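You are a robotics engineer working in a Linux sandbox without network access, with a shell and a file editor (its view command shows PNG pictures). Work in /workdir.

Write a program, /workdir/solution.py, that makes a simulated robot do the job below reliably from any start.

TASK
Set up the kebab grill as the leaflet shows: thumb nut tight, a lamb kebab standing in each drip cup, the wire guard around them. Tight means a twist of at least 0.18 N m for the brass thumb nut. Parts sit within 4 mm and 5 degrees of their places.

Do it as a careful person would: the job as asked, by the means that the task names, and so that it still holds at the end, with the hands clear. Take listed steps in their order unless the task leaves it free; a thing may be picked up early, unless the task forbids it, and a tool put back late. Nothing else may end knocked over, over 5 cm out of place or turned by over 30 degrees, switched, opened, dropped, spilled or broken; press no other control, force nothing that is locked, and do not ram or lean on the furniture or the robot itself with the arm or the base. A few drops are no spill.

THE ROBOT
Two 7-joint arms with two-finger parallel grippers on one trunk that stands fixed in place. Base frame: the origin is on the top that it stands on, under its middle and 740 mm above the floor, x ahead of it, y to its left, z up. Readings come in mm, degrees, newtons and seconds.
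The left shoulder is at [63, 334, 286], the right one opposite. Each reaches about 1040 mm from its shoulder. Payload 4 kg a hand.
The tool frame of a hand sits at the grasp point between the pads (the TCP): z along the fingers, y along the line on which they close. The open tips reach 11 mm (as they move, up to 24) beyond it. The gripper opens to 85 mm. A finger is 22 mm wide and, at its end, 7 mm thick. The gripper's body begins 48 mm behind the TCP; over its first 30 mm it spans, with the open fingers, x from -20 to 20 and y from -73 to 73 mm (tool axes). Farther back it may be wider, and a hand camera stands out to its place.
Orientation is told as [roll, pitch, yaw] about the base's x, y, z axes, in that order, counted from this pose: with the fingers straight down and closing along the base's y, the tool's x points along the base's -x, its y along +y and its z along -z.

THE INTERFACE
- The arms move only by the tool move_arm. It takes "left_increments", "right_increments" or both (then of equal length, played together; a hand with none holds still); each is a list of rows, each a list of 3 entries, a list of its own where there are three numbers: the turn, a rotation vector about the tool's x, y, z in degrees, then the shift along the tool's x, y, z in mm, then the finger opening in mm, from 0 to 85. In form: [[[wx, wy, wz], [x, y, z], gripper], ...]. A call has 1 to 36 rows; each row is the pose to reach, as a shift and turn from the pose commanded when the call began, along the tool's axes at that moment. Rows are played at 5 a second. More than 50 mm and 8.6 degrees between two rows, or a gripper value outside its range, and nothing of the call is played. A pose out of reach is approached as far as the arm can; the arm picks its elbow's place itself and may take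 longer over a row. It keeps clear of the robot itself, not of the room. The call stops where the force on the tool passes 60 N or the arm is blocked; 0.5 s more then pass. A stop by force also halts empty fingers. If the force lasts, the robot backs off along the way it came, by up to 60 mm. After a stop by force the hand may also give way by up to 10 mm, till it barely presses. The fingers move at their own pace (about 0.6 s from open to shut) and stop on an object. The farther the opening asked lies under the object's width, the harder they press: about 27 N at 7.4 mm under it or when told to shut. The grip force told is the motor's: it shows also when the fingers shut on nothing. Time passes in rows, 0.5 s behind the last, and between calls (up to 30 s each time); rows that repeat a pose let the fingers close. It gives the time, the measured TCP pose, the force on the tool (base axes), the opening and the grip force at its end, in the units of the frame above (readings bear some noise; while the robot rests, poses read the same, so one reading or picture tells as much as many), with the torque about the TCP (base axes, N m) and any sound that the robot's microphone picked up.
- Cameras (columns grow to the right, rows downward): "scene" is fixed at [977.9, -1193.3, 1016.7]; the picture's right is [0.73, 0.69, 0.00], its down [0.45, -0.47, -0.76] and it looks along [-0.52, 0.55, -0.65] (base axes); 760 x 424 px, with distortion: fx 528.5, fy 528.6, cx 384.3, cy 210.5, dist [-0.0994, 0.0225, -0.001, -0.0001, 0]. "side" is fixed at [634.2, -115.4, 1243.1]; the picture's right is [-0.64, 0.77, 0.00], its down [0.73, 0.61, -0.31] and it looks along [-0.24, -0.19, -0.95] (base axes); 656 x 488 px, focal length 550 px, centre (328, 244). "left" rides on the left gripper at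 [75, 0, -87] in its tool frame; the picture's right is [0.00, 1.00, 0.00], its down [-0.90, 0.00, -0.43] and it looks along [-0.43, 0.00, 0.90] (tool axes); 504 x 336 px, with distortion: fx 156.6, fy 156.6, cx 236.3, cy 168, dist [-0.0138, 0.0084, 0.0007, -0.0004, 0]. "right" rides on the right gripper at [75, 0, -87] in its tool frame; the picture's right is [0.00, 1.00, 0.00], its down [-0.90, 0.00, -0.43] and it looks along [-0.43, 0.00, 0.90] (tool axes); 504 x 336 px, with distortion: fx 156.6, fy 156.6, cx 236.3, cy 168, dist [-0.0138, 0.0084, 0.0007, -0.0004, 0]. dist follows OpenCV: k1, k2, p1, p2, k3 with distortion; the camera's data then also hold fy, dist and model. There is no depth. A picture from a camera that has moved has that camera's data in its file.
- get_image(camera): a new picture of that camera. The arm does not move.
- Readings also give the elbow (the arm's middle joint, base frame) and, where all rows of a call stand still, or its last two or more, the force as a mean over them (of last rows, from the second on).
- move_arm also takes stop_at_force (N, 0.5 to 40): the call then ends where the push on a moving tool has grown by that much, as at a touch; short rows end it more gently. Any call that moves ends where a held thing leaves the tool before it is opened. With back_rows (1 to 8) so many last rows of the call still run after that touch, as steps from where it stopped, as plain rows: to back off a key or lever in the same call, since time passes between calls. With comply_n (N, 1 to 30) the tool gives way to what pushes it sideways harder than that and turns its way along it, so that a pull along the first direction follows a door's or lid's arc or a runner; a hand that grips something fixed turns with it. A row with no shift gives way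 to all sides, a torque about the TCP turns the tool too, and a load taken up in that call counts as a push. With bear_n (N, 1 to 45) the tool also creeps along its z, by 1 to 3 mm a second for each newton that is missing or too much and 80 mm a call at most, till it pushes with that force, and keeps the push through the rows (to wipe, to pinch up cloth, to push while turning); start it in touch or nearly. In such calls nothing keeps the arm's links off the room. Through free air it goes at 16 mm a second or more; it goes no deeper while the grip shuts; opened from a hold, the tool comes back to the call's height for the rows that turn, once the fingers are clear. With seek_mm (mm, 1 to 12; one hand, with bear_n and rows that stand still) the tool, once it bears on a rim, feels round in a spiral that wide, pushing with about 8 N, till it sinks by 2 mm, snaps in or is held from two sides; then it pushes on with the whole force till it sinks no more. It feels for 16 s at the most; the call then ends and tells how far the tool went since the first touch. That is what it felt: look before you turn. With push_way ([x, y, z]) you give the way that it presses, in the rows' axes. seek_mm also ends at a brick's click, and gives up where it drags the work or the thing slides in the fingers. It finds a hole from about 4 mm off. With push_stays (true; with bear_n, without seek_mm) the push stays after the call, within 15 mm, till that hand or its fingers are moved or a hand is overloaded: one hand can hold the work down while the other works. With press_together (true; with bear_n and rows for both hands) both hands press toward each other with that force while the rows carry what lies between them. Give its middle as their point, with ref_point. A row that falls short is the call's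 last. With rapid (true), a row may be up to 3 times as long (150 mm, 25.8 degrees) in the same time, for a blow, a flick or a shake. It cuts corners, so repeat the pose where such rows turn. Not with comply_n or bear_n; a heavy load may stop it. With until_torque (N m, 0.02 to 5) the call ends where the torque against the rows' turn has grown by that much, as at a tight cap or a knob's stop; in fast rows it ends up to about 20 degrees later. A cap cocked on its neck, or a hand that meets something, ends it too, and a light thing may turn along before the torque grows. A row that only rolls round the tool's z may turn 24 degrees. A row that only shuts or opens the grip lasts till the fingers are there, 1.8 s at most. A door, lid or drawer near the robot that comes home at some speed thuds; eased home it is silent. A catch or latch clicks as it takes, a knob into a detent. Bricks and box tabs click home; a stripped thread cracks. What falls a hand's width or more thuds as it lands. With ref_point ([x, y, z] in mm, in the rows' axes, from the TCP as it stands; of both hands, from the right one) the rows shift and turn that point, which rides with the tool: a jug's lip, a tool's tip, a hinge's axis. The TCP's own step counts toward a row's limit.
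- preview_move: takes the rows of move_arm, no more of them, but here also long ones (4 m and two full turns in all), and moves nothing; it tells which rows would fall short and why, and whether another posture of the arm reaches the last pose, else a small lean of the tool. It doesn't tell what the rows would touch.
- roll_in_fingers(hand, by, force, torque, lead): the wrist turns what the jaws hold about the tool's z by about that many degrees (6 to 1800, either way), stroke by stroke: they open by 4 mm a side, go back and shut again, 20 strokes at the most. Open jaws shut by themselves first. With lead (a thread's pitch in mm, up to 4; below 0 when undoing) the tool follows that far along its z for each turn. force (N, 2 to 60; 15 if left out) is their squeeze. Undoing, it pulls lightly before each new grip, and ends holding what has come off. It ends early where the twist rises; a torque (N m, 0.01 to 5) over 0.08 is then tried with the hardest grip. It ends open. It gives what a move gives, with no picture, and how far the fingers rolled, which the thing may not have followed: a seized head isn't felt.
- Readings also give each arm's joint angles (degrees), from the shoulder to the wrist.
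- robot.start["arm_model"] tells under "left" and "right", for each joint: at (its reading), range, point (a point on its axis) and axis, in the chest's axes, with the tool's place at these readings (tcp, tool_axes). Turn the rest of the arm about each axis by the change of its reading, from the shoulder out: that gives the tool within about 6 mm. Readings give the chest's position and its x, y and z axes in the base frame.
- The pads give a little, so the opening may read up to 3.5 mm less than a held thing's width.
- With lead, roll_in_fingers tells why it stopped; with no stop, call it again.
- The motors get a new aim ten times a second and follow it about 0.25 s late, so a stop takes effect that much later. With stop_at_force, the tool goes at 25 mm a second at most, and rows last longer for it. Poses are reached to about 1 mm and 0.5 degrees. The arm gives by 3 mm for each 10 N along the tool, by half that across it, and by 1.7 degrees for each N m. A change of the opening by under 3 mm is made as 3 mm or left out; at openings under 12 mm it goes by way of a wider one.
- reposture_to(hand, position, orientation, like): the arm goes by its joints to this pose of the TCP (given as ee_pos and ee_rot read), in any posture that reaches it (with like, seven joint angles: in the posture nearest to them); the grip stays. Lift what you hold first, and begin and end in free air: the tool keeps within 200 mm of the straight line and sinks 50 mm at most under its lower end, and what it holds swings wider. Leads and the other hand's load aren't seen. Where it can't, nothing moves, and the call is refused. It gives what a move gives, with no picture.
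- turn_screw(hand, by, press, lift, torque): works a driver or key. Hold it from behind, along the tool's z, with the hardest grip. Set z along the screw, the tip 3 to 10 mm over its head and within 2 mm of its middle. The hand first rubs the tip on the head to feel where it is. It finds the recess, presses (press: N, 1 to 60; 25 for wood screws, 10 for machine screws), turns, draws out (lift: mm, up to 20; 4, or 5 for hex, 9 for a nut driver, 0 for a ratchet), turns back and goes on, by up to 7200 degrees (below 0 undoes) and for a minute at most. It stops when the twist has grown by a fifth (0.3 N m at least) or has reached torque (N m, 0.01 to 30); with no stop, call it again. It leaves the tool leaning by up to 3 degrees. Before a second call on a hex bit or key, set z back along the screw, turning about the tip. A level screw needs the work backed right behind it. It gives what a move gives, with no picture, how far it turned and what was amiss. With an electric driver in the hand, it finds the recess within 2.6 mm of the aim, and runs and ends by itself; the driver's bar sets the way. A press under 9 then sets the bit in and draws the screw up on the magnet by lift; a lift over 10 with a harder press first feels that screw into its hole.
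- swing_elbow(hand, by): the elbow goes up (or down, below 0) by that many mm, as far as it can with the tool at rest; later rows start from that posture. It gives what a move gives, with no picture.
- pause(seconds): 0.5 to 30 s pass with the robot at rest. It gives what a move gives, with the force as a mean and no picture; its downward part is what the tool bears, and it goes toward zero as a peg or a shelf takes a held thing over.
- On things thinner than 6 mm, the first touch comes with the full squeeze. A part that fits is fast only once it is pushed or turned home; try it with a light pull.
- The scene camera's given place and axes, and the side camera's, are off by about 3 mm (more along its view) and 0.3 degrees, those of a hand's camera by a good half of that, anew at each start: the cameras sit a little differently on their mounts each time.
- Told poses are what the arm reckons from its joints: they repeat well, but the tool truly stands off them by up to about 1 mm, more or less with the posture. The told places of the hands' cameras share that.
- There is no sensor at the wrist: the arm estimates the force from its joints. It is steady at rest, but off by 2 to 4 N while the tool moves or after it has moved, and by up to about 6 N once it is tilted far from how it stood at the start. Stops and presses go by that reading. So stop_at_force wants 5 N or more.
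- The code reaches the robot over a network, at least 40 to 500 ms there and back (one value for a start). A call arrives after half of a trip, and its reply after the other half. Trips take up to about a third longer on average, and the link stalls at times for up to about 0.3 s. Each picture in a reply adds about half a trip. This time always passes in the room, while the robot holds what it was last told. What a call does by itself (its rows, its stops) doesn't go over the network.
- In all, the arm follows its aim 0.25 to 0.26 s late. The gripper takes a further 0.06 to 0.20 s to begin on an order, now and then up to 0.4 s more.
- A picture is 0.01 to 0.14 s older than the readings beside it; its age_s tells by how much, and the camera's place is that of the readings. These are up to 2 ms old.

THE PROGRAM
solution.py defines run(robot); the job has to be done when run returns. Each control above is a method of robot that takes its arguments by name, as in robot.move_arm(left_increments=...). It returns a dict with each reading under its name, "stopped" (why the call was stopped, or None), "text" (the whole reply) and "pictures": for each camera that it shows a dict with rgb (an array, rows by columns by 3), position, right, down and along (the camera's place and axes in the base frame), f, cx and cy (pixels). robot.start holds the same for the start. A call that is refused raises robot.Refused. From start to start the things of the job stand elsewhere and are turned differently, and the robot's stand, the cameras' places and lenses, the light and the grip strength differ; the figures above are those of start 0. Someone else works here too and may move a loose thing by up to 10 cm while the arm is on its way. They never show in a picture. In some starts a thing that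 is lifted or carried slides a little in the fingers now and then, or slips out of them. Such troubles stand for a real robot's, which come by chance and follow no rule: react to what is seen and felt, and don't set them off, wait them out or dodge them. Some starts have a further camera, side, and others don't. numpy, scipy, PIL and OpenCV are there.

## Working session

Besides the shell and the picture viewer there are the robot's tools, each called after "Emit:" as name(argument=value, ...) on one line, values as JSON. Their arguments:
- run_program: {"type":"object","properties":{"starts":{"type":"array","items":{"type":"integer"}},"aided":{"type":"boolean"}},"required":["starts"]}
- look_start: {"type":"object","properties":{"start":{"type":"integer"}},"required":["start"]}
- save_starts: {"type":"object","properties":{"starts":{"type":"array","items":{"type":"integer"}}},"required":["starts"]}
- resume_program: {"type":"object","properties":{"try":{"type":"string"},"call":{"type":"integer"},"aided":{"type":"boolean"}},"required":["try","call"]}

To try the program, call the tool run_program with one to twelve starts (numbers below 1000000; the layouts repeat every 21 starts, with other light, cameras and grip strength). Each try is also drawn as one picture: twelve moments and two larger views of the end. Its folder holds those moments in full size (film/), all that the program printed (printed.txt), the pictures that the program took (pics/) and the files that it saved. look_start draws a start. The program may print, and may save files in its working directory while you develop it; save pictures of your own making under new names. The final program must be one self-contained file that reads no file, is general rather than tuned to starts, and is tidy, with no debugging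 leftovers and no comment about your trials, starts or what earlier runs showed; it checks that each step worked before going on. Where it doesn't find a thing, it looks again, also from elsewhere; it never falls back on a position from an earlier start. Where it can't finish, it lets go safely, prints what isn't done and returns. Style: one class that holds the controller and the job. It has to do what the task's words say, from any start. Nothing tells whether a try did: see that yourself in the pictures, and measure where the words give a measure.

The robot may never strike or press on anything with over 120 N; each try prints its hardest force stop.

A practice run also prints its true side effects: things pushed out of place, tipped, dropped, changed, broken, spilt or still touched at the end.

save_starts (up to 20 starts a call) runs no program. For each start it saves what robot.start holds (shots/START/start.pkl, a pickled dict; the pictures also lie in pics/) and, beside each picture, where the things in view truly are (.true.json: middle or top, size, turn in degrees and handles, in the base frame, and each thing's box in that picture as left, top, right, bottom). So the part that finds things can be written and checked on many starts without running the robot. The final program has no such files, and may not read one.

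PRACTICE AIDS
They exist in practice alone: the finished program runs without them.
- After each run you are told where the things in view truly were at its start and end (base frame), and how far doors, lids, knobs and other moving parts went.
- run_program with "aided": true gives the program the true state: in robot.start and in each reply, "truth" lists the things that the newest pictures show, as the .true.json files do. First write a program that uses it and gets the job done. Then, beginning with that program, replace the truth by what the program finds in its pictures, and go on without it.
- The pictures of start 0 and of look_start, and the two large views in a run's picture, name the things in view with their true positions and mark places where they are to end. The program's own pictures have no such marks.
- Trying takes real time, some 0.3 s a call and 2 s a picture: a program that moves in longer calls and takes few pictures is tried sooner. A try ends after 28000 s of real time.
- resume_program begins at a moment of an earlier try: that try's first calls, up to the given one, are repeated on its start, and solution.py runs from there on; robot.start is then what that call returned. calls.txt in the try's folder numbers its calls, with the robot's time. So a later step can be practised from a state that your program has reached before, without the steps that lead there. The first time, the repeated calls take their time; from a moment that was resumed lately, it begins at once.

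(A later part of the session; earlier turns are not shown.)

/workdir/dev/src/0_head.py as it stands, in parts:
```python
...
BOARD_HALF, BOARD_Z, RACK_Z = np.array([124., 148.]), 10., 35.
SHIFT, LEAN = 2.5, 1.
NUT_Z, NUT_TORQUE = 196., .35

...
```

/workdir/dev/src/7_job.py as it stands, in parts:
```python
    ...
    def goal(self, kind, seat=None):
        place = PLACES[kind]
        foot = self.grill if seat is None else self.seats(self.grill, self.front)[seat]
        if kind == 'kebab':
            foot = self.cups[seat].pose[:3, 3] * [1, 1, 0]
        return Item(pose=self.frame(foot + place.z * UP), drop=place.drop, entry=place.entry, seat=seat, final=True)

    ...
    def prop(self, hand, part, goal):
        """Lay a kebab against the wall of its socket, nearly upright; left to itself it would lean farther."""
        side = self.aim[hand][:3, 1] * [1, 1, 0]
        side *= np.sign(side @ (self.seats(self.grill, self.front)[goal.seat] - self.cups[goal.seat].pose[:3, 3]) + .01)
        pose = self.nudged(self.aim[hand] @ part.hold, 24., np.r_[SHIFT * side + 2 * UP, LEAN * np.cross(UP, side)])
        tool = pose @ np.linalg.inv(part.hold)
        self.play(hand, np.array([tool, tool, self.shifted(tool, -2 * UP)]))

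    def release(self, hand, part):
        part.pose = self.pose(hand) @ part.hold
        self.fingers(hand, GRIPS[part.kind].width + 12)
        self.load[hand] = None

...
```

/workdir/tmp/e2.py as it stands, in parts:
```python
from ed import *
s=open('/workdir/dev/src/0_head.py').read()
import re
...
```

```bash
cd /workdir && cat dev/src/4_find.py dev/src/5_parts.py
```

```text
    # ---------------------------------------------------------------- finding the grill

    @classmethod
    def hue(cls, view, name):
        """How much each pixel looks like the named stuff."""
        if not hasattr(view, name):
            red, green, blue = np.moveaxis(cls.blur(view.rgb, .6), -1, 0)
            if name == 'orange':
                value = np.clip((red - blue) / (red + 12) - .45, 0, .3) / .3 * (green > .25 * red) * (green < .68 * red)
            elif name == 'brass':
                value = np.minimum((red + green) / 2 - blue, 2 * (green - blue)) / (green + 40)
            elif name == 'seat':
                shine = green - .3 * red - .4 * blue
                value = np.tanh((shine - cls.blur(shine, 2.5)) / (.3 * cls.blur(green, 4.) + 5))
            elif name == 'meat':
                value = np.clip((red - green) / (red + 12) - .35, 0, .2) / .2 * (green < 1.15 * blue + 4)
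            elif name == 'pale':
                value = np.tanh(2 * np.log((red + green + 20) / (np.median(red + green) + 20)) - 8 * np.maximum(blue / (red + 5) - .85, 0))
            elif name == 'black':
                value = np.clip((1.15 * np.median(red) - red) / (.5 * np.median(red)), 0, 1)
            elif name == 'warmth':
                value = (red - blue) / (red + blue + 20)
            else:
                value = np.log(red + green + blue + 30)
            setattr(view, name, value.astype(np.float32))
        return getattr(view, name)

    def spot_grill(self, views):
        """The likeliest place of the base, an orange rim round a dark plate, and how well it shows."""
        grid = np.stack(np.meshgrid(np.arange(0., 900., 10.), np.arange(-1100., 1100., 10.), [0.]), -1).reshape(-1, 1, 3)
        around = self.flat(np.arange(0., 360., 15.))
        total = np.zeros(len(grid))
        for view in views:
            orange = self.blur(self.hue(view, 'orange'), 1.)
            rim, plate, outside = (self.sample(orange, self.project(view, grid + radius * around + z * UP)).mean(axis=1)
                                   for radius, z in ((102., 36.), (42., PLATE_Z), (150., 20.)))
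            total += np.maximum(rim - plate - outside, 0)
        return grid[total.argmax(), 0], total.max()

    def seat_score(self, view, seats):
        """How well a brass ring shows at each of the given seats."""
        rings = seats[..., None, :] + SEAT_RADIUS * self.flat(np.arange(0., 360., 12.)) + SEAT_Z * UP
        return self.sample(self.hue(view, 'seat') * self.in_sight(view), self.project(view, rings)).mean(axis=-1)

    def fit_seats(self, views, spread):
        """The middle of the ring of seats and the bearing of one of them, near where they are taken to be."""
        free = [seat for seat in range(SEATS) if seat not in self.cups]
        base = np.linalg.inv(self.frame(self.grill, self.spin(self.front)))

        def score(trials):
            grills, fronts = self.grill + trials * [1, 1, 0], self.front + trials[:, 2]
            total = -.01 * ((trials / spread) ** 2).sum(axis=1)
            for view in views:
                if free:
                    total += self.seat_score(view, self.seats(grills, fronts)[:, free]).sum(axis=1) / len(views)
                for cup in self.cups.values():
                    total += self.match(view, 'cup', self.frame(grills, self.spin(fronts)) @ base @ cup.pose, .7) / len(views)
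            return total

        best, top = self.climb(score, np.zeros(3), spread, 12, 80 if spread[0] < 5 else 400)
        return self.grill + best * [1, 1, 0], self.front + best[2], top

    def track(self, views):
        """Follow the base and what is on it, for it is light and easily pushed. Returns how well it shows."""
        grill, front, shows = self.fit_seats(views, [2., 2., 1.])
        if shows < 1.5:
            grill, front, shows = max((grill, front, shows + .3), self.fit_seats(views, [12., 12., 8.]), key=lambda fit: fit[2])
        if shows > 1.:
            change = self.frame(grill, self.spin(front)) @ np.linalg.inv(self.frame(self.grill, self.spin(self.front)))
            for part in self.parts:
                part.pose = change @ part.pose if part.placed else part.pose
            self.grill, self.front = grill, front
        return shows

    def seen_seats(self, view, seats):
        """Each seat where the picture has it, and how well it shows."""
        fits = [self.climb(lambda trials: self.seat_score(view, np.c_[trials, 0 * trials[:, 0]]), seat[:2], [1., 1.], 7, 48)
                for seat in seats]
        return np.array([[*best, 0.] for best, _ in fits]), np.array([top for _, top in fits])

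    def calibrate(self, hand, views):
        """Find how the hand's camera sits on its mount from pictures of the seats, the wrist turned between them."""
        marks = []
        for view in views:
            seats, shows = self.seen_seats(view, self.seats(*self.fit_seats([view], [2., 2., 1.5])[:2]))
            good = shows > .7 * np.median(shows)
            marks.append((view, good, self.project(view, seats[good] + SEAT_Z * UP)))

        def misfit(guess):
            mount = self.frame(guess[:3], self.turn(guess[3:6]))
            seats = self.seats(self.grill + [*guess[6:8], 0.], self.front + guess[8]) + SEAT_Z * UP
            errors = [self.lens(view, self.apply(np.linalg.inv(view.told @ mount), seats[good])) - pixels
                      for view, good, pixels in marks]
            return np.concatenate([np.vstack(errors).ravel() / .3, guess[:3] / 1.5, guess[3:6] / .15])

        result = optimize.least_squares(misfit, np.zeros(9), loss='soft_l1')
        best = result.x
        self.mount[hand] = self.frame(best[:3], self.turn(best[3:6]))
        self.grill, self.front = self.grill + [*best[6:8], 0.], self.front + best[8]

    # ---------------------------------------------------------------- finding the round parts

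    def edges(self, view, soft=0.):
        """For each pixel the direction of the edge there, as its doubled angle, scaled by its clarity."""
        if not hasattr(view, 'edges'):
            logs = np.log(self.blur(view.rgb, .7) + 15)
            layers = 2.5 * logs - 1.5 * logs.mean(axis=-1, keepdims=True)
            x, y = cv2.Scharr(layers, -1, 1, 0) / 32, cv2.Scharr(layers, -1, 0, 1) / 32
            xx, yy, xy = (x * x).sum(-1), (y * y).sum(-1), (x * y).sum(-1)
            scale = self.in_sight(view) / (1.5 * self.blur(xx + yy, 2.) + .4 * (xx + yy) + .003)
            view.edges = {0.: np.dstack([(yy - xx) * scale, -2 * xy * scale])}
        if soft not in view.edges:
            view.edges[soft] = self.blur(view.edges[0.], soft) * (1 + soft / 2)
        return view.edges[soft]

    def along(self, view, pixels, tangents, soft):
        """How well edges of the picture run through the pixels in the given directions."""
        field, (x, y) = self.sample(self.edges(view, soft), pixels), np.moveaxis(tangents, -1, 0)
        return (field[..., 0] * (x * x - y * y) + field[..., 1] * 2 * x * y) / (x * x + y * y + 1e-6)

    def match(self, view, kind, poses, soft=0.):
        """How well a part of this kind shows at each of the poses, from 0 to about 1."""
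        marks = MARKS[kind]
        local = (np.linalg.inv(view.pose) @ poses).astype(np.float32)
        eye = np.linalg.inv(local)[:, :3, 3]

        def seen(points):
            return self.lens(view, self.apply(local, points.astype(np.float32)))

        total = np.zeros(len(poses))
        for radius, height, weight in marks.rims:
            around = self.flat(np.linspace(0., 360., int(12 + radius), endpoint=False))
            pixels = seen(radius * around + height * UP)
            values = self.along(view, pixels, np.roll(pixels, 1, axis=1) - np.roll(pixels, -1, axis=1), soft)
            if weight < 0:
                values *= 2 * (eye @ around.T > radius)
            total += abs(weight) * values.mean(axis=1)
        if marks.hole:
            height, inner, outer, weight = marks.hole
            around = self.flat(np.arange(0., 360., 45.))
            hole, wall = (self.sample(self.hue(view, 'light'), seen(radius * around + height * UP)) for radius in (inner, outer))
            shown = self.sample(self.in_sight(view), seen(outer * around + height * UP)).min(axis=1)
            total += weight * shown * np.tanh((wall - hole) / .3).mean(axis=1)
        if marks.sides:
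            radius, low, high, weight = marks.sides
            graze = np.degrees(np.arccos(np.minimum(radius / np.hypot(eye[:, 0], eye[:, 1]), 1.)))
            for side in (-1, 1):
                pixels = seen(radius * self.flat(self.bearing(eye) + side * graze)[:, None]
                              + np.linspace(low, high, 16)[:, None] * UP)
                total += weight / 2 * self.along(view, pixels, np.gradient(pixels, axis=1), soft).mean(axis=1) * (graze > 0)
        return total

    def nudged(self, pose, pivot, changes):
        """The pose shifted by changes[:3] and turned by changes[3:] about the point `pivot` up its axis."""
        centre = pose[:3, 3] + pivot * pose[:3, 2]
        axes = self.turn(changes[..., 3:]) @ pose[:3, :3]
        return self.frame(centre + changes[..., :3] - pivot * axes[..., 2], axes)

    def fit(self, views, kind, pose, freedoms, soft=0., rounds=12, count=100):
        """The best match near `pose`; the rows of `freedoms` are the likely shifts and turns."""
        freedoms, pivot = np.array(freedoms, float), MARKS[kind].rims[0][1]

        def score(trials):
            poses = self.nudged(pose, pivot, trials @ freedoms)
            return sum(self.match(view, kind, poses, soft) for view in views) / len(views) - .004 * (trials ** 2).sum(axis=1)

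        best, top = self.climb(score, np.zeros(len(freedoms)), np.ones(len(freedoms)), rounds, count)
        return self.nudged(pose, pivot, best @ freedoms), top

    def refit(self, views, kind, pose, shift=3., lean=16.):
        """Fit a loose part, first roughly and then finely. Returns its pose and how well it shows."""
        freedoms = np.diag([shift, shift, shift, lean, lean, 0.])[:5]
        pose, _ = self.fit(views, kind, pose, freedoms, 1.2, 9, 120)
        return self.fit(views, kind, pose, freedoms / 2.5, 0., 9, 80)

    def sights(self, view, points):
        """How much a picture counts for each point: nothing where it's hidden, more where it's near."""
        shown = self.sample(self.in_sight(view), self.project(view, points)) > .9
        return shown * (300 / np.linalg.norm(points - view.pose[:3, 3], axis=-1)) ** 3

    def witnesses(self, views, point, most=4):
        """The pictures that show the surroundings of a point best."""
        points = point + 20 * self.flat(np.arange(0., 360., 90.))
        weights = np.array([self.sights(view, points).min() for view in views])
        return [views[index] for index in np.argsort(-weights)[:most] if weights[index] > 0]

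    def mapped(self, views, grid, measure):
        """The mean over the pictures of `measure(view, points)` on a grid of points."""
        total, weight = np.zeros(grid.shape[:-1]), np.full(grid.shape[:-1], .3)
        for view in views:
            share = self.sights(view, grid)
            shown = share > .1
            if shown.any():
                total[shown] += share[shown] * measure(view, grid[shown])
                weight[shown] += share[shown]
        return (total / weight).astype(np.float32)

    def disc_map(self, views, grid, radius, stuff=None, sign=1.):
        """How much there seems to be a disc at each point, with more of `stuff` in it than around it."""
        around = radius * self.flat(np.linspace(0., 360., int(14 + radius / 6), endpoint=False))

        def measure(view, points):
            middle, rim = self.project(view, points[:, None]), self.project(view, points[:, None] + around)
            value = self.along(view, rim, np.roll(rim, 1, axis=1) - np.roll(rim, -1, axis=1), 1.2).mean(axis=1)
            if stuff is None:
                return value
            inside, outside = (self.sample(self.hue(view, stuff), middle + share * (rim - middle)) for share in (.65, 1.35))
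            return .6 * value + .4 * np.clip(sign * (inside - outside) / .15, -1, 1).mean(axis=1)

        return self.mapped(views, grid, measure)

    @staticmethod
    def peaks(scores, grid, least, most):
        scores = scores + np.linspace(0, 1e-6, scores.size).reshape(scores.shape)
        spots = np.argwhere((scores == ndimage.maximum_filter(scores, 11)) & (scores > least))
        return [grid[tuple(spot)] for spot in sorted(spots, key=lambda spot: -scores[tuple(spot)])[:most]]

    @staticmethod
    def grid(low, high):
        """Points on the top, 4 mm apart."""
        return np.stack(np.meshgrid(np.arange(low[0], high[0], 4.), np.arange(low[1], high[1], 4.), [0.]), -1)[:, :, 0]

    def mosaic(self, views, grid, stuff):
        return self.mapped(views, grid, lambda view, points: self.sample(self.hue(view, stuff), self.project(view, points)))

    def slabs(self, image, grid, half, most):
        """The likeliest rectangles that are brighter in the image than their border, as (x, y, yaw)."""
        reach = np.full(2, 4 * (np.hypot(*half) // 4) + 24)
        offsets, yaws, scores = self.grid(-reach, reach + 1), np.arange(0., 180., 7.5), []
        for yaw in yaws:
            beyond = (abs(offsets @ self.spin(yaw))[..., :2] - half).max(axis=-1)
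            inside, border = beyond < 0, (beyond > 2) & (beyond < 16)
            scores.append(cv2.filter2D(image, -1, inside / inside.sum() - border / border.sum()))
        return self.peaks(np.max(scores, axis=0), grid + yaws[np.argmax(scores, axis=0), None] * UP, .05, most)

    def find_board(self, views, grid):
        """The board that some of the parts lie on, or None."""
        image = self.mosaic(views, grid + BOARD_Z * UP, 'pale')
        outward = self.flat(np.arange(0., 360., 90.))[:, None]
        border = (outward + np.linspace(-.95, .95, 24)[:, None] * np.cross(UP, outward)) * [*BOARD_HALF, 0.]

        def score(trials):
            poses = self.frame(trials * [1, 1, 0], self.spin(trials[:, 2]))
            inside, outside = (self.sample(image, (self.apply(poses, points.reshape(-1, 3)) - grid[0, 0])[..., :2] / 4)
                               for points in (border - 3 * outward, border + 3 * outward))
            sides = np.tanh((inside - outside) / .5).reshape(len(trials), 4, -1).mean(axis=2)
            return (sides.mean(axis=1) + sides.min(axis=1)) / 2

        guesses = self.slabs(np.maximum(image, -.15), grid, BOARD_HALF, 4)
        fits = [self.climb(score, guess + [0, 0, turn], [9., 9., 4.], count=240) for guess in guesses for turn in (0, 90)]
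        best, top = max(fits, key=lambda fit: fit[1], default=(None, 0.))
        return Item(middle=best * [1, 1, 0], yaw=best[2], score=top) if top > .15 else None

    def roughness(self, views, pose):
        """How uneven the face of a supposed cap looks."""
        points = np.vstack([radius * self.flat(np.arange(0., 360., 20.)) for radius in (8., 12., 16., 20.)])
        slopes = points + UP
        shades = [self.sample(self.hue(view, 'light'), self.project(view, self.apply(pose, points + 14 * UP))) for view in views]
        return np.median([np.std(shade - slopes @ np.linalg.lstsq(slopes, shade)[0]) for shade in shades])

    def identify(self, views, point, kinds=('cup', 'cap', 'ring')):
        """The part whose widest rim is at about `point`; it may lean on something."""
        views, found = self.witnesses(views, point), []
        for lean in ([0., 0., 0.], *(30 * self.flat(np.arange(0., 360., 90.)))) if views else ():
            for kind in kinds:
                pivot = MARKS[kind].rims[0][1]
                guess = self.nudged(self.frame(point - pivot * UP), pivot, np.r_[0., 0., 0., lean])
                pose, score = self.refit(views, kind, guess, 4., 14.)
                if kind == 'cap':
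                    score -= np.clip(3 * (self.roughness(views, pose) - .04), 0, .3)
                found.append(Item(kind=kind, pose=pose, score=score, placed=False))
            found.sort(key=lambda part: -part.score)
            if found[0].score > .66:
                break
            kinds = [part.kind for part in found[:1]]
        return found[0] if found else None

    def find_small(self, views, grid, known=()):
        """The cups, the cap, the ring and the nut, but for those at the known places."""
        found = []
        discs = np.maximum(*(self.disc_map(views, grid + height * UP, 23.5, 'warmth', -1.) for height in (14., 27.)))
        nuts = self.disc_map(views, grid + 21 * UP, 14.5, 'brass')
        for scores, most, kinds in ((discs, 12, ('cup', 'cap', 'ring')), (nuts, 4, ('nut',))):
            for point in self.peaks(scores, grid + 21 * UP, .45, most):
                if all(np.hypot(*(point - place)[:2]) > 20 for place in known) and np.hypot(*(point - self.grill)[:2]) > 115:
                    found.append(self.identify(views, point, kinds))
        return [part for part in found if part and part.score > .35]

    def find_tube(self, views, grid):
        """The glass tube, standing or lying."""
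        apart = np.linalg.norm(grid - self.grill, axis=-1) > 115
        tops = self.peaks(self.disc_map(views, grid + 135 * UP, 22.) * apart, grid + 135 * UP, .25, 3)
        guesses = [self.frame(top - 130 * UP) for top in tops]
        cool = cv2.morphologyEx(self.mosaic(views, grid + 27 * UP, 'warmth'), cv2.MORPH_BLACKHAT, np.ones((17, 17)))
        for x, y, yaw in self.slabs(np.tanh(cool / .1) * apart, grid, (65., 23.), 4):
            guesses.append(self.frame([x, y, 27.] - 65 * self.flat(yaw), self.turn(self.swing(UP, self.flat(yaw)))))
        found = []
        for guess in guesses:
            seen = self.witnesses(views, guess[:3, 3] + 100 * guess[:3, 2])
            if seen:
                pose, score = self.refit(seen, 'tube', guess, 4., 3.)
                found.append(Item(kind='tube', pose=pose, score=score, placed=False))
        return sorted((part for part in found if part.score > .35), key=lambda part: -part.score)[:1]

    def kebab_score(self, view, poses):
        """How much there seems to be meat under a dark handle at each pose."""
        meat, handle = (self.project(view, self.apply(poses, np.linspace(*span)[:, None] * UP))
                        for span in ((50., 135., 10), (148., 176., 5)))
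        return (self.sample(self.hue(view, 'meat'), meat).mean(axis=-1) * self.sample(self.hue(view, 'black'), handle).mean(axis=-1)) ** .5

    def find_kebabs(self, views, grid):
        """The kebabs that stand in their rack."""
        scores = self.mapped(views, grid + 165 * UP, lambda view, points: self.kebab_score(view, self.frame(points - 165 * UP)))
        fits = [self.fit_handle(views, self.frame(point)) for point in self.peaks(scores, grid + BOARD_Z * UP, .15, SEATS + 2)
                if np.hypot(*(point - self.grill)[:2]) > 115]
        return [Item(kind='kebab', pose=pose, score=score, placed=False) for pose, score in fits if score > .55]

    def fit_handle(self, views, pose):
        """An upright kebab with its handle where the pictures have it, and how well that shows."""
        views = self.witnesses(views, pose[:3, 3] + 170 * UP)

        def score(trials):
            poses = self.shifted(pose, trials * [1, 1, 0])
            total = sum(self.match(view, 'kebab', poses, .7) + self.kebab_score(view, poses) for view in views)
            return total / max(len(views), 1) - .001 * (trials ** 2).sum(axis=1)

        best, top = self.climb(score, np.zeros(3), [4., 4., 0.], 8, 100)
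        return self.shifted(pose, best), top

    def fit_guard(self, views, pose, shift=4.):
        """The guard near `pose`, with x toward one of its two black tabs, and how well it shows."""
        pose, score = self.fit(views, 'guard', pose, np.diag([shift, shift, 1., 1., 1., 0.])[:5], 1.)
        poses = pose @ self.frame(axes=self.spin(np.arange(-90., 90.)))
        marks = np.array([(x, y, 145.) for y in (-20., -10., 0., 10., 20.) for x in (-112., -106., 106., 112.)])
        weights = np.repeat([-1.5, 1., 1., 1., -1.5], 4)
        dark = 0.
        for view in views:
            pixels = self.project(view, self.apply(poses, marks))
            cool = np.clip(1 - 8 * self.sample(self.hue(view, 'warmth'), pixels), 0, 1)
            shown = self.sample(self.in_sight(view), pixels).reshape(-1, 5, 4).min(axis=1)
            dark += (self.sample(self.hue(view, 'black'), pixels) * cool * np.tile(shown, 5)) @ weights
        return poses[ndimage.gaussian_filter1d(dark, 1.5, mode='wrap').argmax()], score

    def find_guard(self, views, grid):
        for point in self.peaks(self.disc_map(views, grid + 148 * UP, GUARD_RADIUS), grid, .3, 1):
            pose, score = self.fit_guard(self.witnesses(views, point + 148 * UP), self.frame(point))
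            if score > .35:
                return [Item(kind='guard', pose=pose, score=score, placed=False)]
        return []
```

```bash
cd /workdir && cat dev/src/6_scene.py; cat dev/build.py dev/trace.py
```

```text
    # ---------------------------------------------------------------- knowing the scene

    def find_grill(self, views):
        """Spot the base from afar, then find its seats from above."""
        for _ in range(3):
            self.grill = self.spot_grill(views)[0]
            self.area = self.area or (self.grill[0] - 150, self.grill[1] - 560, self.grill[1] + 560)
            above = self.look(self.grill + PLATE_Z * UP, 340., heading=0.)
            if above:
                self.grill = self.spot_grill(views + above)[0]
                self.grill, front, shows = self.fit_seats(above, [15., 15., 15.])
                self.front = self.wrap(front, 360 / SEATS)
                if shows > 1.4:
                    return
            for hand in HANDS:
                self.rest(hand)
            views = [self.snap(camera) for camera in self.robot.start['pictures']]
            self.area = None
        raise RuntimeError('the base of the grill was not found')

    def check_camera(self, hand):
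        offset = (self.grill - self.shoulder[hand]) * [1, 1, 0]
        radius, azimuth = np.linalg.norm(offset), self.bearing(offset)
        spot = self.shoulder[hand] * [1, 1, 0] + np.clip(radius, 270, 580) * self.flat(azimuth) + 255 * UP
        views = [self.snap(hand) for spin in (-120, -40, 40, 120)
                 if radius < 760 and self.travel(hand, self.frame(spot, self.facing(azimuth + spin)))]
        if len(views) > 2:
            self.calibrate(hand, views)

    def survey(self, shift=0.):
        """Look over the top on both sides of the grill and note all loose parts."""
        views = []
        for index, y in enumerate((-490., -330., -170., 170., 330., 490.)[::1 if self.busy == 'right' else -1]):
            for x in (-70., 110.)[::(-1) ** index]:
                views += self.look(self.grill + [x, y + shift, 0.], 350., heading=2 * shift)
        grid = self.grid(self.grill + [-260, -660, 0], self.grill + [270, 660, 0])
        self.board = self.board or self.find_board(views, grid)
        tall = self.view_rack(self.find_kebabs(views, grid)) + self.find_guard(views, grid)
        found = tall + self.find_small(views, grid, [part.pose[:3, 3] for part in tall]) + self.find_tube(views, grid)
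        self.parts = [part for part in self.parts if part.placed]
        self.note(found)

    def view_rack(self, kebabs):
        """All the kebabs that stand with the given ones; they hide each other, so look from four sides."""
        if not kebabs:
            return []
        feet = np.array([part.pose[:3, 3] for part in sorted(kebabs, key=lambda part: -part.score)])
        feet = feet[np.linalg.norm(feet - feet[0], axis=1) < 200]
        middle = (feet.min(axis=0) + feet.max(axis=0)) / 2
        views = [view for side in ([-45, -75, 0], [45, -75, 0], [45, 75, 0], [-45, 75, 0]) for view in self.look(middle + side, 350., heading=0.)]
        return self.find_kebabs(views, self.grid(middle - 170, middle + 170)) if views else kebabs

    def note(self, found):
        """Add parts to the scene, the clearest first, unless another one is there already."""
        for part in sorted(found, key=lambda part: -part.score):
            if all(np.linalg.norm(self.middle(part) - self.middle(other)) > 22 for other in self.parts):
                self.parts.append(part)
                x, y, _ = self.middle(part)
                self.area = (min(self.area[0], x), min(self.area[1], y), max(self.area[2], y))

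    def search(self, point):
        """Look round a point, and note anew what lies there."""
        point = point * [1, 1, 0]
        views = [view for heading, side in ((0., 45.), (90., -45.)) for view in self.look(point + [0, side, 0], 300., heading=heading)]
        grid = self.grid(point - 170, point + 170)
        found = self.find_small(views, grid)
        found += self.find_tube(views, grid) if self.wanted('tube') else []
        found += self.find_guard(views, grid) if not self.loose('guard') else []
        self.parts = [part for part in self.parts if part.placed or part.kind in ('kebab', 'guard')
                      or np.hypot(*(self.middle(part) - point)[:2]) > 130
                      or any(self.match(view, part.kind, part.pose[None], 1.)[0] > .35 for view in views)]
        self.note(found)

    @staticmethod
    def middle(part):
        return part.pose[:3, 3] + SHAPES[part.kind][-1][2] / 2 * part.pose[:3, 2]

    def wanted(self, kind):
        """How many parts of a kind are still to be placed."""
        return (SEATS if kind in ('cup', 'kebab') else 1) - sum(part.placed and part.kind == kind for part in self.parts)

    def loose(self, kind):
        parts = [part for part in self.parts if part.kind == kind and not part.placed]
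        return sorted(parts, key=lambda part: -part.score)[:self.wanted(kind)]

    def forget(self, part):
        self.parts = [other for other in self.parts if other is not part]

    def examine(self, part, views):
        """Fit a part anew in close pictures. Returns whether they all show it."""
        kind = part.kind
        if kind == 'kebab' and part.pose[2, 2] > .5:
            part.pose, score = self.fit_handle(views, part.pose)
            return score > .45
        if kind == 'guard':
            part.pose, _ = self.fit_guard(views, part.pose, 3.)
        else:
            part.pose, _ = self.refit(views, kind, part.pose, 3., 2. if kind == 'tube' else 12.)
        if part.pose[2, 2] > .9:
            self.level(part, views)
        return min(self.shows([view], kind, part.pose) for view in views) > .3

    def shows(self, views, kind, pose):
        return sum(self.match(view, kind, pose[None], .7)[0] for view in views) / len(views)

    def level(self, part, views):
        """Take a part to stand flat, unless the pictures clearly have it leaning on something."""
        pose = self.nudged(part.pose, MARKS[part.kind].rims[0][1], np.r_[0., 0., 0., self.swing(part.pose[:3, 2], UP)])
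        radius = SHAPES[part.kind][0][0]
        floors = {float(self.floor(pose[:3, 3], grow)) for grow in (-radius - 2, radius + 8 * (part.kind == 'cap') + 2)}
        flats = [self.fit(views, part.kind, self.shifted(pose, (floor - pose[2, 3]) * UP), np.eye(6)[:2] * 2, 0., 8, 48)[0]
                 for floor in floors]
        flat = max(flats, key=lambda flat: self.shows(views, part.kind, flat))
        doubt = .3 if part.kind in ('tube', 'guard') else .12 if len(floors) == 1 else .06
        if self.shows(views, part.kind, flat) > self.shows(views, part.kind, part.pose) - doubt:
            part.pose = flat
import glob,sys
s=''.join(open(f).read() for f in sorted(glob.glob('/workdir/dev/src/*.py')))
open('/workdir/dev/grill.py','w').write(s)
open('/workdir/solution.py','w').write(s+('' if 'final' in sys.argv else open('/workdir/dev/trace.py').read()))


# ======== development tracing ========
def _trace():
    import pickle, time, sys
    np.set_printoptions(precision=1, suppress=True, linewidth=220)
    K = KebabGrill
    count, last = [0], [None]
    LOG = open("log.txt", "w")

    def say(s, *a):
        print(file=LOG, flush=True, *[f"[{s.now['time']:.0f}|{time.process_time():.0f}]", *a])

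    def pp(p):
        return f"{p.kind}{p.pose[:3, 3]}/{np.degrees(np.arccos(np.clip(p.pose[2, 2], -1, 1))):.0f}"

    def wrap(name, after):
        old = getattr(K, name)

        def new(s, *a, **k):
            pre = {id(x): (x.pose.copy(), getattr(x, 'hold', np.eye(4)).copy()) for x in a if isinstance(x, Item) and hasattr(x, 'kind')}
            try:
                r = old(s, *a, **k)
            except Exception as e:
                say(s, '!!', name, 'raised', repr(e)[:300])
                raise
            after(s, r, pre, *a, **k)
            return r
        setattr(K, name, new)

    def snap(s, camera):
        r = s.robot.get_image(camera=camera)
        count[0] += 1
        f, names = sys._getframe(1), []
        while f:
            if f.f_code.co_name not in ('new', '<listcomp>', 'look'):
                names.append(f.f_code.co_name)
                kind = f.f_locals.get('kind')
                if f.f_code.co_name == 'install':
                    names = names[:1] + [kind]
                    break
            f = f.f_back
        else:
            names = names[:1]
        state = {k: v for k, v in s.__dict__.items() if k not in ('robot', 'now')}
        now = {k: v for k, v in s.now.items() if k not in ('pictures', 'arm_model')}
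        pickle.dump(dict(now, pictures=r['pictures'], truth=r.get('truth'), state=state), open(f"{count[0]:03d}_{'_'.join(names)}.pkl", 'wb'))
        v = s.view_of(r['pictures'][camera], camera)
        v.n = count[0]
        last[0] = v
        return v
    K.snap = snap

    def scores(s, p, views):
        return np.array([100 * s.match(v, p.kind, p.pose[None], .7)[0] for v in views]).round()

    def held(s, h):
        L = s.now
        return f"op {L[h + '_opening']} F {L[h + '_force']} stop {(L['stopped'] or '')[:90]}"

    wrap('find_grill', lambda s, r, pre, *a: say(s, 'grill', s.grill, round(s.front, 1)))
    wrap('calibrate', lambda s, r, pre, h, v: say(s, 'cal', h, len(v), s.mount[h][:3, 3], s.grill, round(s.front, 1)))
    wrap('note', lambda s, r, pre, f: say(s, 'parts', s.board and (s.board.middle[:2], round(s.board.yaw)), ' '.join(f'{pp(p)}:{p.score:.2f}' for p in s.parts if not p.placed)))
    wrap('choose', lambda s, r, pre, k, g: say(s, '== choose', pp(r[0]), 'seat', g.seat, 'final' if r[1].final else f'RELAY {r[1].pose[:3, 3]}', r[2].hand, f'score {r[2].score:.1f} lean {np.degrees(np.arccos(min(1, -r[2].put[2, 2]))):.0f}'))
    wrap('examine', lambda s, r, pre, p, v: say(s, 'examine', [x.n for x in v], pp(p), 'moved', p.pose[:3, 3] - pre[id(p)][0][:3, 3], scores(s, p, v), '' if r else '!! MISSING'))
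    wrap('take', lambda s, r, pre, p, g, pl: say(s, 'take', 'ok' if r else '!! FAILED', held(s, pl.hand)))
    wrap('find_tip', lambda s, r, pre, h, p, t: say(s, 'tip', count[0], None if p.hole is None else p.hole - p.pose[:3, 3], 'foot moved', p.hold[:3, 3] - pre[id(p)][1][:3, 3]))
    wrap('refit_hold', lambda s, r, pre, p, v: say(s, 'hold', v.n, 'foot moved', p.hold[:3, 3] - pre[id(p)][1][:3, 3], 'turned', s.swing(pre[id(p)][1][:3, 2], p.hold[:3, 2]), round(100 * s.match(v, p.kind, (v.tool @ p.hold)[None], .7)[0])))
    wrap('target', lambda s, r, pre, k, g, v: say(s, 'target', r - g.pose[:3, 3]))
    wrap('track', lambda s, r, pre, v: say(s, 'track', v[0].n, s.grill, '%.1f shows %.2f' % (s.front, r)))
    wrap('lower', lambda s, r, pre, h, g, z, st: (r or z < 0) and say(s, 'lower', 'height %.1f' % s.height(h, g), held(s, h)[:60], '' if s.height(h, g) < 3 else '!! HIGH'))
    wrap('feel_in', lambda s, r, pre, h: say(s, 'seek', [l for l in s.now['text'].split('\n') if 'first touch' in l], held(s, h)))
    wrap('seated', lambda s, r, pre, p, g: say(s, 'seated', count[0], pp(p), p.pose[:3, 3] - s.goal(p.kind, g.seat).pose[:3, 3], scores(s, p, [last[0]]), '' if r else '!! NOT SEATED'))
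    wrap('tighten', lambda s, r, pre, h, p: say(s, 'tight', s.now[h + '_ee_pos'], s.now[h + '_joint angles']))
    wrap('follow', lambda s, r, pre, h, g: r or say(s, '!! no way', h, s.aim[h][:3, 3], g[:3, 3]))
    for name in ('search', 'survey', 'recover', 'set_aside'):
        wrap(name, lambda s, r, pre, *a, name=name: say(s, '--', name, count[0]))
    for name in ('put', 'lift', 'install'):
        wrap(name, lambda *a: None)
    wrap('run', lambda s, r, pre: say(s, 'END', ' '.join(f'{k}:{s.wanted(k)}' for k in PLACES)))


_trace()
```

```bash
cd /workdir && cat dev/src/7_job.py
```

```text
    # ---------------------------------------------------------------- taking a part

    def goal(self, kind, seat=None):
        place = PLACES[kind]
        foot = self.grill if seat is None else self.seats(self.grill, self.front)[seat]
        if kind == 'kebab':
            foot = self.cups[seat].pose[:3, 3] * [1, 1, 0]
        return Item(pose=self.frame(foot + place.z * UP), drop=place.drop, entry=place.entry, seat=seat, final=True)

    def resting_places(self, part):
        """Free level spots among the parts, the nearest to `part` first."""
        back, right, _ = self.area
        spots = self.grid((back + 40, right + 40), self.grill + [170, 0, 0])[::10, ::10].reshape(-1, 3)
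        free = self.distance(spots[:, None] + 15 * UP, self.posts(HANDS[0], part)) > 50
        spots = spots[free & (self.floor(spots, 32.) == self.floor(spots, -32.))]
        spots[:, 2] = self.floor(spots)
        order = np.argsort(np.linalg.norm(spots - (part.pose[:3, 3] + self.grill) / 2, axis=1))
        return [Item(pose=self.frame(spot), drop=45., entry=2., seat=None, final=False) for spot in spots[order]]

    def choose(self, kind, goal):
        """A loose part, where to bring it next and how; by way of a resting place if no grip serves both ends."""
        options = []
        for part in self.loose(kind):
            ends = [part.pose]
            if kind == 'tube' and part.pose[2, 2] < .5:
                ends.append(part.pose @ self.frame(130 * UP, self.turn([180., 0., 0.])))
            for part.pose in ends:
                options.append((part, part.pose, goal, self.plan(part, goal) if len(ends) == 1 else None))
            if options[-1][-1] and options[-1][-1].score > 9:
                break
        for part, pose, _, _ in [] if any(option[-1] for option in options) else list(options):
            for spot in self.resting_places(part)[:24:2] if kind not in ('kebab', 'guard') else ():
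                part.pose = spot.pose
                onward = self.plan(part, goal)
                part.pose = pose
                options.append((part, pose, spot, onward and self.plan(part, spot)))
                if options[-1][-1]:
                    break
            if options[-1][-1]:
                break
        options = [option for option in options if option[-1]]
        if not options:
            raise RuntimeError(f'no hand gets a grip on a {kind}')
        part, part.pose, goal, plan = max(options, key=lambda option: option[-1].score)
        return part, goal, plan

    def holds(self, hand, kind):
        return abs(self.now[hand + '_opening'] - GRIPS[kind].width - .5) < 3.5

    def take(self, part, goal, plan):
        """Look closely, grip and lift. Returns the plan that was followed, or None if the part wasn't there."""
        kind, hand = part.kind, plan.hand
        height = SHAPES[kind][-1][2]
        top = self.middle(part) + max(part.pose[2, 2] * height / 2, 10.) * UP
        views = self.look(top, 170. + (50 if kind == 'guard' or part.pose[2, 2] < .5 else 0), (hand,), self.bearing(plan.pick[:3, 0]),
                          20. * (kind == 'kebab'))
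        planned = part.pose
        if views and not self.examine(part, views):
            return None
        if np.abs(self.apply(part.pose - planned, self.part_points(kind))).max() > 4:
            plan, planned = self.plan(part, goal, (hand,)), part.pose
        self.opening[hand] = self.gap[hand] = GRIPS[kind].gap
        if plan is None or not self.travel(hand, self.shifted(plan.pick, 65 * UP)):
            raise RuntimeError(f'there is no clear way to the {kind}')
        views.append(self.snap(hand))
        if not self.examine(part, views):
            return None
        pick = part.pose @ np.linalg.inv(planned) @ plan.pick
        away = UP - pick[2, 1] * pick[:3, 1]
        near = self.shifted(pick, 28 * away)
        self.move(hand, near, 12., stop_at_force=9)
        self.settle(hand, near)
        self.move(hand, self.shifted(self.aim[hand], -28 * away), 4., stop_at_force=8)
        if np.linalg.norm(self.pose(hand)[:3, 3] - pick[:3, 3]) < 4:
            self.fingers(hand, GRIPS[kind].shut)
            if self.holds(hand, kind):
                self.lift(hand, part)
                return plan
            self.fingers(hand, GRIPS[kind].gap)
        self.move(hand, self.shifted(self.aim[hand], 65 * away), 20.)
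        return None

    def lift(self, hand, part):
        """Note how the part sits between the pads, and raise it."""
        tool = self.pose(hand)
        hold = np.linalg.inv(tool) @ part.pose
        if part.kind != 'guard':
            axis = hold[:3, 2] * [1, 0, 1] / np.hypot(hold[0, 2], hold[2, 2])
            hold = self.nudged(hold, GRIPS[part.kind].low, np.r_[0., 0., 0., self.swing(hold[:3, 2], axis)])
            hold[1, 3] = 0.
        part.hold, self.load[hand] = hold, part
        self.rise(hand, 75.)
        if not self.holds(hand, part.kind):
            raise RuntimeError(f'the {part.kind} slipped out')
        if part.kind == 'kebab' and part.pose[2, 2] > .5:
            self.find_tip(hand, part, tool)

    def find_tip(self, hand, part, tool):
        """A kebab leans in its rack; the hole that it has left tells where its tip is in the grip."""
        view = self.snap(hand)
        offsets = np.stack(np.meshgrid(np.arange(-11., 11.1, .5), np.arange(-11., 11.1, .5), [0.]), -1).reshape(-1, 3)
        spots = part.pose[:3, 3] * [1, 1, 0] + RACK_Z * UP + offsets[np.linalg.norm(offsets, axis=1) < 11]
        around = self.flat(np.arange(0., 360., 45.))
        hole, rim = (self.sample(self.hue(view, 'light'), self.project(view, spots[:, None] + radius * around)) for radius in (.7, 6.))
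        depth = np.quantile(rim, .25, axis=1) - hole.mean(axis=1)
        part.hole = spots[depth.argmax()] if depth.max() > .15 else None
        if part.hole is not None:
            top = part.pose[:3, 3] + 180 * UP
            axis = np.linalg.solve(tool[:3, :3], top - part.hole) * [1, 0, 1]
            part.hold = self.nudged(part.hold, 180., np.r_[0., 0., 0., self.swing(part.hold[:3, 2], axis / np.linalg.norm(axis))])

    # ---------------------------------------------------------------- placing a part

    def plumb(self, tool, hold, foot):
        """The tool pose near `tool` that has the held part upright with its foot at `foot`."""
        axes = (tool @ hold)[:3, :3]
        return self.frame(foot, self.turn(self.swing(axes[:, 2], UP)) @ axes) @ np.linalg.inv(hold)

    def refit_hold(self, part, view):
        """See how the part sits in the fingers now; the picture tells little along its line of sight."""
        if part.kind == 'kebab':
            return
        pose, side, none = view.tool @ part.hold, view.tool[:3, 1], np.zeros(3)
        ray = pose[:3, 3] + MARKS[part.kind].rims[0][1] * pose[:3, 2] - view.pose[:3, 3]
        across = np.cross(side, ray / np.linalg.norm(ray))
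        shifts = [np.r_[2.5 * across, none], np.r_[.5 * side, none]]
        turns = shifts + [np.r_[none, 5 * side]]
        if part.kind == 'guard':
            turns = np.diag([2., 2., 2., 2., 2., 1.])
        (shifted, score), (turned, better) = (
            self.fit([view], part.kind, self.fit([view], part.kind, pose, freedoms, 1., 8)[0], np.array(freedoms) / 2, 0., 8)
            for freedoms in (shifts, turns))
        doubt = 0. if part.kind in ('tube', 'guard') else .1
        part.hold = np.linalg.inv(view.tool) @ (turned if better > score + doubt else shifted)

    def target(self, kind, goal, view):
        """Where the picture has the foot of a part's place."""
        if not goal.final:
            return goal.pose[:3, 3]
        self.track([view])
        return self.goal(kind, goal.seat).pose[:3, 3]

    def height(self, hand, goal):
        """How far the foot of the held part is over its place."""
        return (self.pose(hand) @ self.load[hand].hold)[2, 3] - goal.pose[2, 3]

    def lower(self, hand, goal, height, step):
        """Let the held part down to `height` over its place, or till it bears. Returns whether it does."""
        stopped = self.move(hand, self.shifted(self.aim[hand], (height - self.height(hand, goal)) * UP), step, stop_at_force=7)
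        if not self.holds(hand, self.load[hand].kind):
            raise RuntimeError(f'the {self.load[hand].kind} slipped out')
        return stopped

    def feel_in(self, hand):
        """Feel round for the hole or the rim under the held part."""
        self.play(hand, np.array([self.aim[hand]] * 3), bear_n=8, seek_mm=4, push_way=(-self.aim[hand][2, :3]).tolist())
        self.aim[hand] = self.pose(hand)

    def touch(self, hand, goal, pose):
        """Bring the held part over the tool pose `pose` and let it down. Returns its height then."""
        over = self.shifted(pose, max(self.height(hand, goal), goal.entry + 7) * UP)
        self.move(hand, self.shifted(self.aim[hand], (over[2, 3] - self.aim[hand][2, 3]) * UP), 10.)
        self.move(hand, over, 10.)
        self.settle(hand, over, 1.)
        if self.height(hand, goal) < goal.entry + 9 or not self.lower(hand, goal, goal.entry + 7, 10.):
            self.settle(hand, self.shifted(pose, (goal.entry + 7) * UP))
            self.lower(hand, goal, -8., 2.5 if goal.entry > 50 else 1.4)
        return self.height(hand, goal)

    def insert(self, hand, part, goal):
        """Aim the held part by a picture and let it down. Returns whether it went all the way."""
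        for _ in range(3):
            view = self.snap(hand)
            self.refit_hold(part, view)
            pose = self.plumb(self.aim[hand], part.hold, self.target(part.kind, goal, view))
            depth = PLACES[part.kind].slack
            if part.kind == 'nut' and goal.final:
                depth = self.touch(hand, goal, self.shifted(pose, 4.5 * pose[:3, 1])) - 1.4
            if self.touch(hand, goal, pose) > depth and goal.final:
                self.feel_in(hand)
                self.lower(hand, goal, -8., 2.5 if goal.entry > 50 else 1.4)
            if self.height(hand, goal) < depth:
                return True
            self.move(hand, self.shifted(self.aim[hand], 18 * UP), 10.)
        return False

    def prop(self, hand, part, goal):
        """Lay a kebab against the wall of its socket, nearly upright; left to itself it would lean farther."""
        side = self.aim[hand][:3, 1] * [1, 1, 0]
        side *= np.sign(side @ (self.seats(self.grill, self.front)[goal.seat] - self.cups[goal.seat].pose[:3, 3]) + .01)
        pose = self.nudged(self.aim[hand] @ part.hold, 24., np.r_[SHIFT * side + 2 * UP, LEAN * np.cross(UP, side)])
        tool = pose @ np.linalg.inv(part.hold)
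        self.play(hand, np.array([tool, tool, self.shifted(tool, -2 * UP)]))

    def release(self, hand, part):
        part.pose = self.pose(hand) @ part.hold
        self.fingers(hand, GRIPS[part.kind].width + 12)
        self.load[hand] = None

    def put(self, part, goal, plan):
        """Bring the held part to its goal, let go and see that it's there."""
        hand = plan.hand
        if not self.travel(hand, self.plumb(plan.put, part.hold, goal.pose[:3, 3] + goal.drop * UP)):
            raise RuntimeError(f'there is no clear way for the {part.kind}')
        if not self.insert(hand, part, goal):
            raise RuntimeError(f'the {part.kind} does not go into its place')
        if part.kind == 'kebab' and goal.final:
            self.prop(hand, part, goal)
        self.release(hand, part)
        if part.kind == 'nut' and goal.final:
            self.tighten(hand, part)
        self.rise(hand, 50.)
        part.placed = goal.final and self.seated(part, goal)
        if part.placed and part.kind == 'cup':
            self.cups[goal.seat] = part

    def seated(self, part, goal):
        """Whether a look from above shows the part in its place."""
        kind = part.kind
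        top = goal.pose[:3, 3] + SHAPES[kind][-1][2] * UP
        views = self.look(top, 260. if kind in ('ring', 'cup') else 200., slant=20. * (kind == 'kebab'))
        if not views:
            return True
        self.track(views)
        place = self.goal(kind, goal.seat).pose
        if kind == 'kebab':
            handle, score = self.fit_handle(views, place)
            part.pose = self.nudged(place, 0., np.r_[0., 0., 0., self.swing(UP, (handle[:3, 3] - place[:3, 3]) / 180 + UP)])
            return score > .3
        place[2, 3] = NUT_Z if kind == 'nut' else place[2, 3]
        part.pose, score = self.fit(views, kind, place, np.eye(6)[:2] * 1.5, .7, 8, 48)
        return score > .3 and np.linalg.norm(part.pose[:3, 3] - place[:3, 3]) < 4.5

    def tighten(self, hand, nut):
        """Run the nut down its stud till it takes the twist twice in a row, and turn the wrist back."""
        self.fingers(hand, GRIPS['nut'].gap)
        poses = self.around(self.frame(nut.pose[:3, 3]), self.grip_frame('nut', 0., 1.))
        pose = poses[np.argmax(poses[:, :3, 1] @ self.aim[hand][:3, 1])]
        self.move(hand, pose, 5.)
        self.settle(hand, pose)
        wrist, stops = self.now[hand + '_joint angles'][6], ''
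        while not stops.endswith('xx') and len(stops) < 6:
            self.now = self.robot.roll_in_fingers(hand=hand, by=1080, force=15, torque=NUT_TORQUE, lead=1)
            stops += 'x' if any(word in (self.now['stopped'] or '') for word in ('twist', 'too hard')) else '-'
        self.aim[hand] = self.pose(hand)
        self.opening[hand] = self.gap[hand] = GRIPS['nut'].gap
        self.move(hand, self.shifted(self.aim[hand], 25 * UP), 12.)
        back = np.sign(self.shoulder[hand][1]) * (wrist - self.now[hand + '_joint angles'][6])
        self.play(hand, self.aim[hand] @ self.frame(axes=self.spin(np.linspace(0., back, int(abs(back) / 8) + 2)[1:])))
        nut.pose[2, 3] = NUT_Z
        if not stops.endswith('xx'):
            raise RuntimeError('the nut does not get tight')

    # ---------------------------------------------------------------- the job

    def recover(self):
        """After a mishap: set down what a hand still holds, or look for what it has lost."""
        for hand in HANDS:
            part = self.load[hand]
            if part and not self.holds(hand, part.kind):
                point = (self.pose(hand) @ part.hold)[:3, 3]
                self.load[hand] = None
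                self.forget(part)
                self.fingers(hand, GRIPS[part.kind].gap)
                self.move(hand, self.shifted(self.aim[hand], 40 * UP), 20.)
                self.search(point)
            elif part:
                self.set_aside(hand, part)

    def set_aside(self, hand, part):
        """Put the held part down on a free spot."""
        self.rise(hand, 20.)
        for spot in self.resting_places(part):
            score, pose = self.best_put(hand, part, spot, self.around(spot.pose, np.linalg.inv(part.hold)))
            if score > 0 and self.travel(hand, self.shifted(pose, spot.drop * UP)):
                self.lower(hand, spot, -8., 2.)
                break
        self.release(hand, part)
        self.move(hand, self.shifted(self.aim[hand], 60 * UP), 20.)

    def install(self, kind, seat=None):
        """Bring one part of a kind to its place, whatever it takes."""
        trouble, wanted = 'it was not found', self.wanted(kind)
        for attempt in range(8):
            try:
                if not self.loose(kind):
                    self.survey(40. * (attempt % 3 - 1))
                    continue
                part, goal, plan = self.choose(kind, self.goal(kind, seat))
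                plan = self.take(part, goal, plan)
                if plan:
                    self.put(part, goal, plan)
                if self.wanted(kind) < wanted:
                    return
                if goal.final or not plan:
                    self.forget(part)
                    self.search(self.middle(part))
            except (RuntimeError, self.robot.Refused) as error:
                if str(error) == str(trouble) and not any(self.load.values()):
                    break
                trouble = error
                self.recover()
        raise RuntimeError(f'the {kind} is not in its place: {trouble}')

    def prepare(self):
        """Get the arms ready and learn where everything is, keeping over the tallest part meanwhile."""
        views = [self.view_of(picture, camera) for camera, picture in self.robot.start['pictures'].items()]
        self.fixtures = [(0., 0., 3000., -1., 195.)]
        for hand in HANDS:
            self.unwind(hand)
        self.find_grill(views)
        for hand in HANDS[::1 if self.busy == 'left' else -1]:
            self.check_camera(hand)
        self.survey()
        self.fixtures = [(*part.pose[:2, 3], 45., -1., RACK_Z) for part in self.loose('kebab')]

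    def run(self):
        try:
            self.prepare()
            for kind in ('ring', 'tube', 'cap', 'nut'):
                self.install(kind)
            seats = self.seats(self.grill, self.front)
            order = np.argsort(np.min([np.linalg.norm(seats - spot, axis=1) for spot in self.shoulder.values()], axis=0))
            for seat in order:
                self.install('cup', seat)
            for seat in order:
                self.install('kebab', seat)
            self.install('guard')
        except (RuntimeError, self.robot.Refused) as error:
            print('Not done:', ', '.join(f'{self.wanted(kind)} {kind}' for kind in PLACES if self.wanted(kind)), f'({error})')
        for hand in HANDS:
            with contextlib.suppress(RuntimeError, self.robot.Refused):
                self.rest(hand)


def run(robot):
    KebabGrill(robot).run()
```

```bash
cd /workdir && cat tmp/ed.py tmp/r.py tmp/show.py && python - <<'E'
import re
p='dev/src/7_job.py'; s=open(p).read()
a=s.index('    def prop(self'); b=s.index('    def release(self')
s=s[:a]+s[b:]
s=s.replace("""        if part.kind == 'kebab' and goal.final:
            self.prop(hand, part, goal)
""","")
open(p,'w').write(s)
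p='dev/src/0_head.py'; s=open(p).read()
s=s.replace("SHIFT, LEAN = 2.5, 1.\n","")
open(p,'w').write(s)
E
python dev/build.py && python -c "import solution" && ls runs | tail -12; df -h /workdir | tail -1
```

```text
def sub(f,a,b):
    f='/workdir/dev/src/'+f if '/' not in f else f
    s=open(f).read(); assert s.count(a)==1,(f,a,s.count(a)); open(f,'w').write(s.replace(a,b))
def put(f,name,text):
    """replace method `name` (with decorators) by text"""
    import re
    f='/workdir/dev/src/'+f; s=open(f).read()
    m=re.search(r'(    @\w+\n)?    def '+name+r'\(.*?(?=\n\n    (?:def |@|# -)|\n\n\ndef |\n*\Z)',s,re.S); assert m,name
    rest=s[m.end():]
    s=s[:m.start()]+text.strip('\n')+rest if text.strip() else s[:m.start()]+rest.lstrip('\n')
    open(f,'w').write(s if s.endswith('\n') else s+'\n')
import sys,pickle,glob,json,time,copy
sys.path.insert(0,'/workdir/dev')
from grill import *
import grill
np.set_printoptions(precision=1,suppress=True,linewidth=220)
KIND={'ceramic ring':'ring','glass tube':'tube','tube cap':'cap','drip cup':'cup','lamb kebab':'kebab'}
def rundir(r): return glob.glob(f'/workdir/runs/{r}*')[0] if not r.startswith('/') else r
def path(r,n): return glob.glob(f'{rundir(r)}/{n:03d}_*.pkl')[0]
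def load(f):
    """state and view as at that picture"""
    d=pickle.load(open(f,'rb')); A=KebabGrill.__new__(KebabGrill); A.__dict__.update(d['state']); A.now=d
    c,p=list(d['pictures'].items())[0]; v=A.view_of(p,c); v.truth=d.get('truth'); v.file=f
    return A,v
def L(r,n): return load(path(r,n))
def crop(A,v,c,half=32,sc=4):
    u=A.project(v,np.array(c,float))
    im=cv2.getRectSubPix(np.ascontiguousarray(v.rgb),(2*half+1,2*half+1),tuple(map(float,u)))
    return cv2.resize(im,None,fx=sc,fy=sc,interpolation=cv2.INTER_CUBIC).clip(0,255).astype(np.uint8)
def draw(A,v,kind,pose,half=32,sc=4,marks=True):
    c=pose[:3,3]+pose[:3,2]*SHAPES[kind][-1][2]/2; im=crop(A,v,c,half,sc); u=A.project(v,c); m=MARKS[kind]
    for r,z in [(r,z) for r,z,w in m.rims]*marks:
        px=(A.project(v,A.apply(pose,r*A.flat(np.arange(0,360,20.))+z*UP))-u+half+.5)*sc-.5
        for p in px: cv2.circle(im,tuple(np.round(p).astype(int).tolist()),1,(0,255,0),-1)
    return im
def sheet(ims,cols,out='/workdir/tmp/a.png',labels=None):
    h=max(i.shape[0] for i in ims); w=max(i.shape[1] for i in ims); W=np.zeros((h*-(-len(ims)//cols),w*cols,3),np.uint8)
    for k,i in enumerate(ims):
        y,x=k//cols*h,k%cols*w; W[y:y+i.shape[0],x:x+i.shape[1]]=i
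        if labels: cv2.putText(W,str(labels[k]),(x+3,y+14),0,.45,(255,255,0),1)
    cv2.imwrite(out,W[...,::-1])
def tilt(P): return np.degrees(np.arccos(np.clip(P[2,2],-1,1)))
from r import *
r=sys.argv[1]; ns=[int(a) for a in sys.argv[2:]]
sc=1.5 if len(ns)<=4 else 1
sheet([cv2.resize(L(r,n)[1].rgb.astype(np.uint8),None,fx=sc,fy=sc,interpolation=cv2.INTER_CUBIC) for n in ns],2 if len(ns)<=4 else 3,labels=ns)
023_start5
024_start1
024_start12
024_start4
024_start5
025_start12
026_start12
027_start5
028_start12
029_start4
030_start4
031_start4
/dev/vda        252G  3.0G   79G   4% /
```

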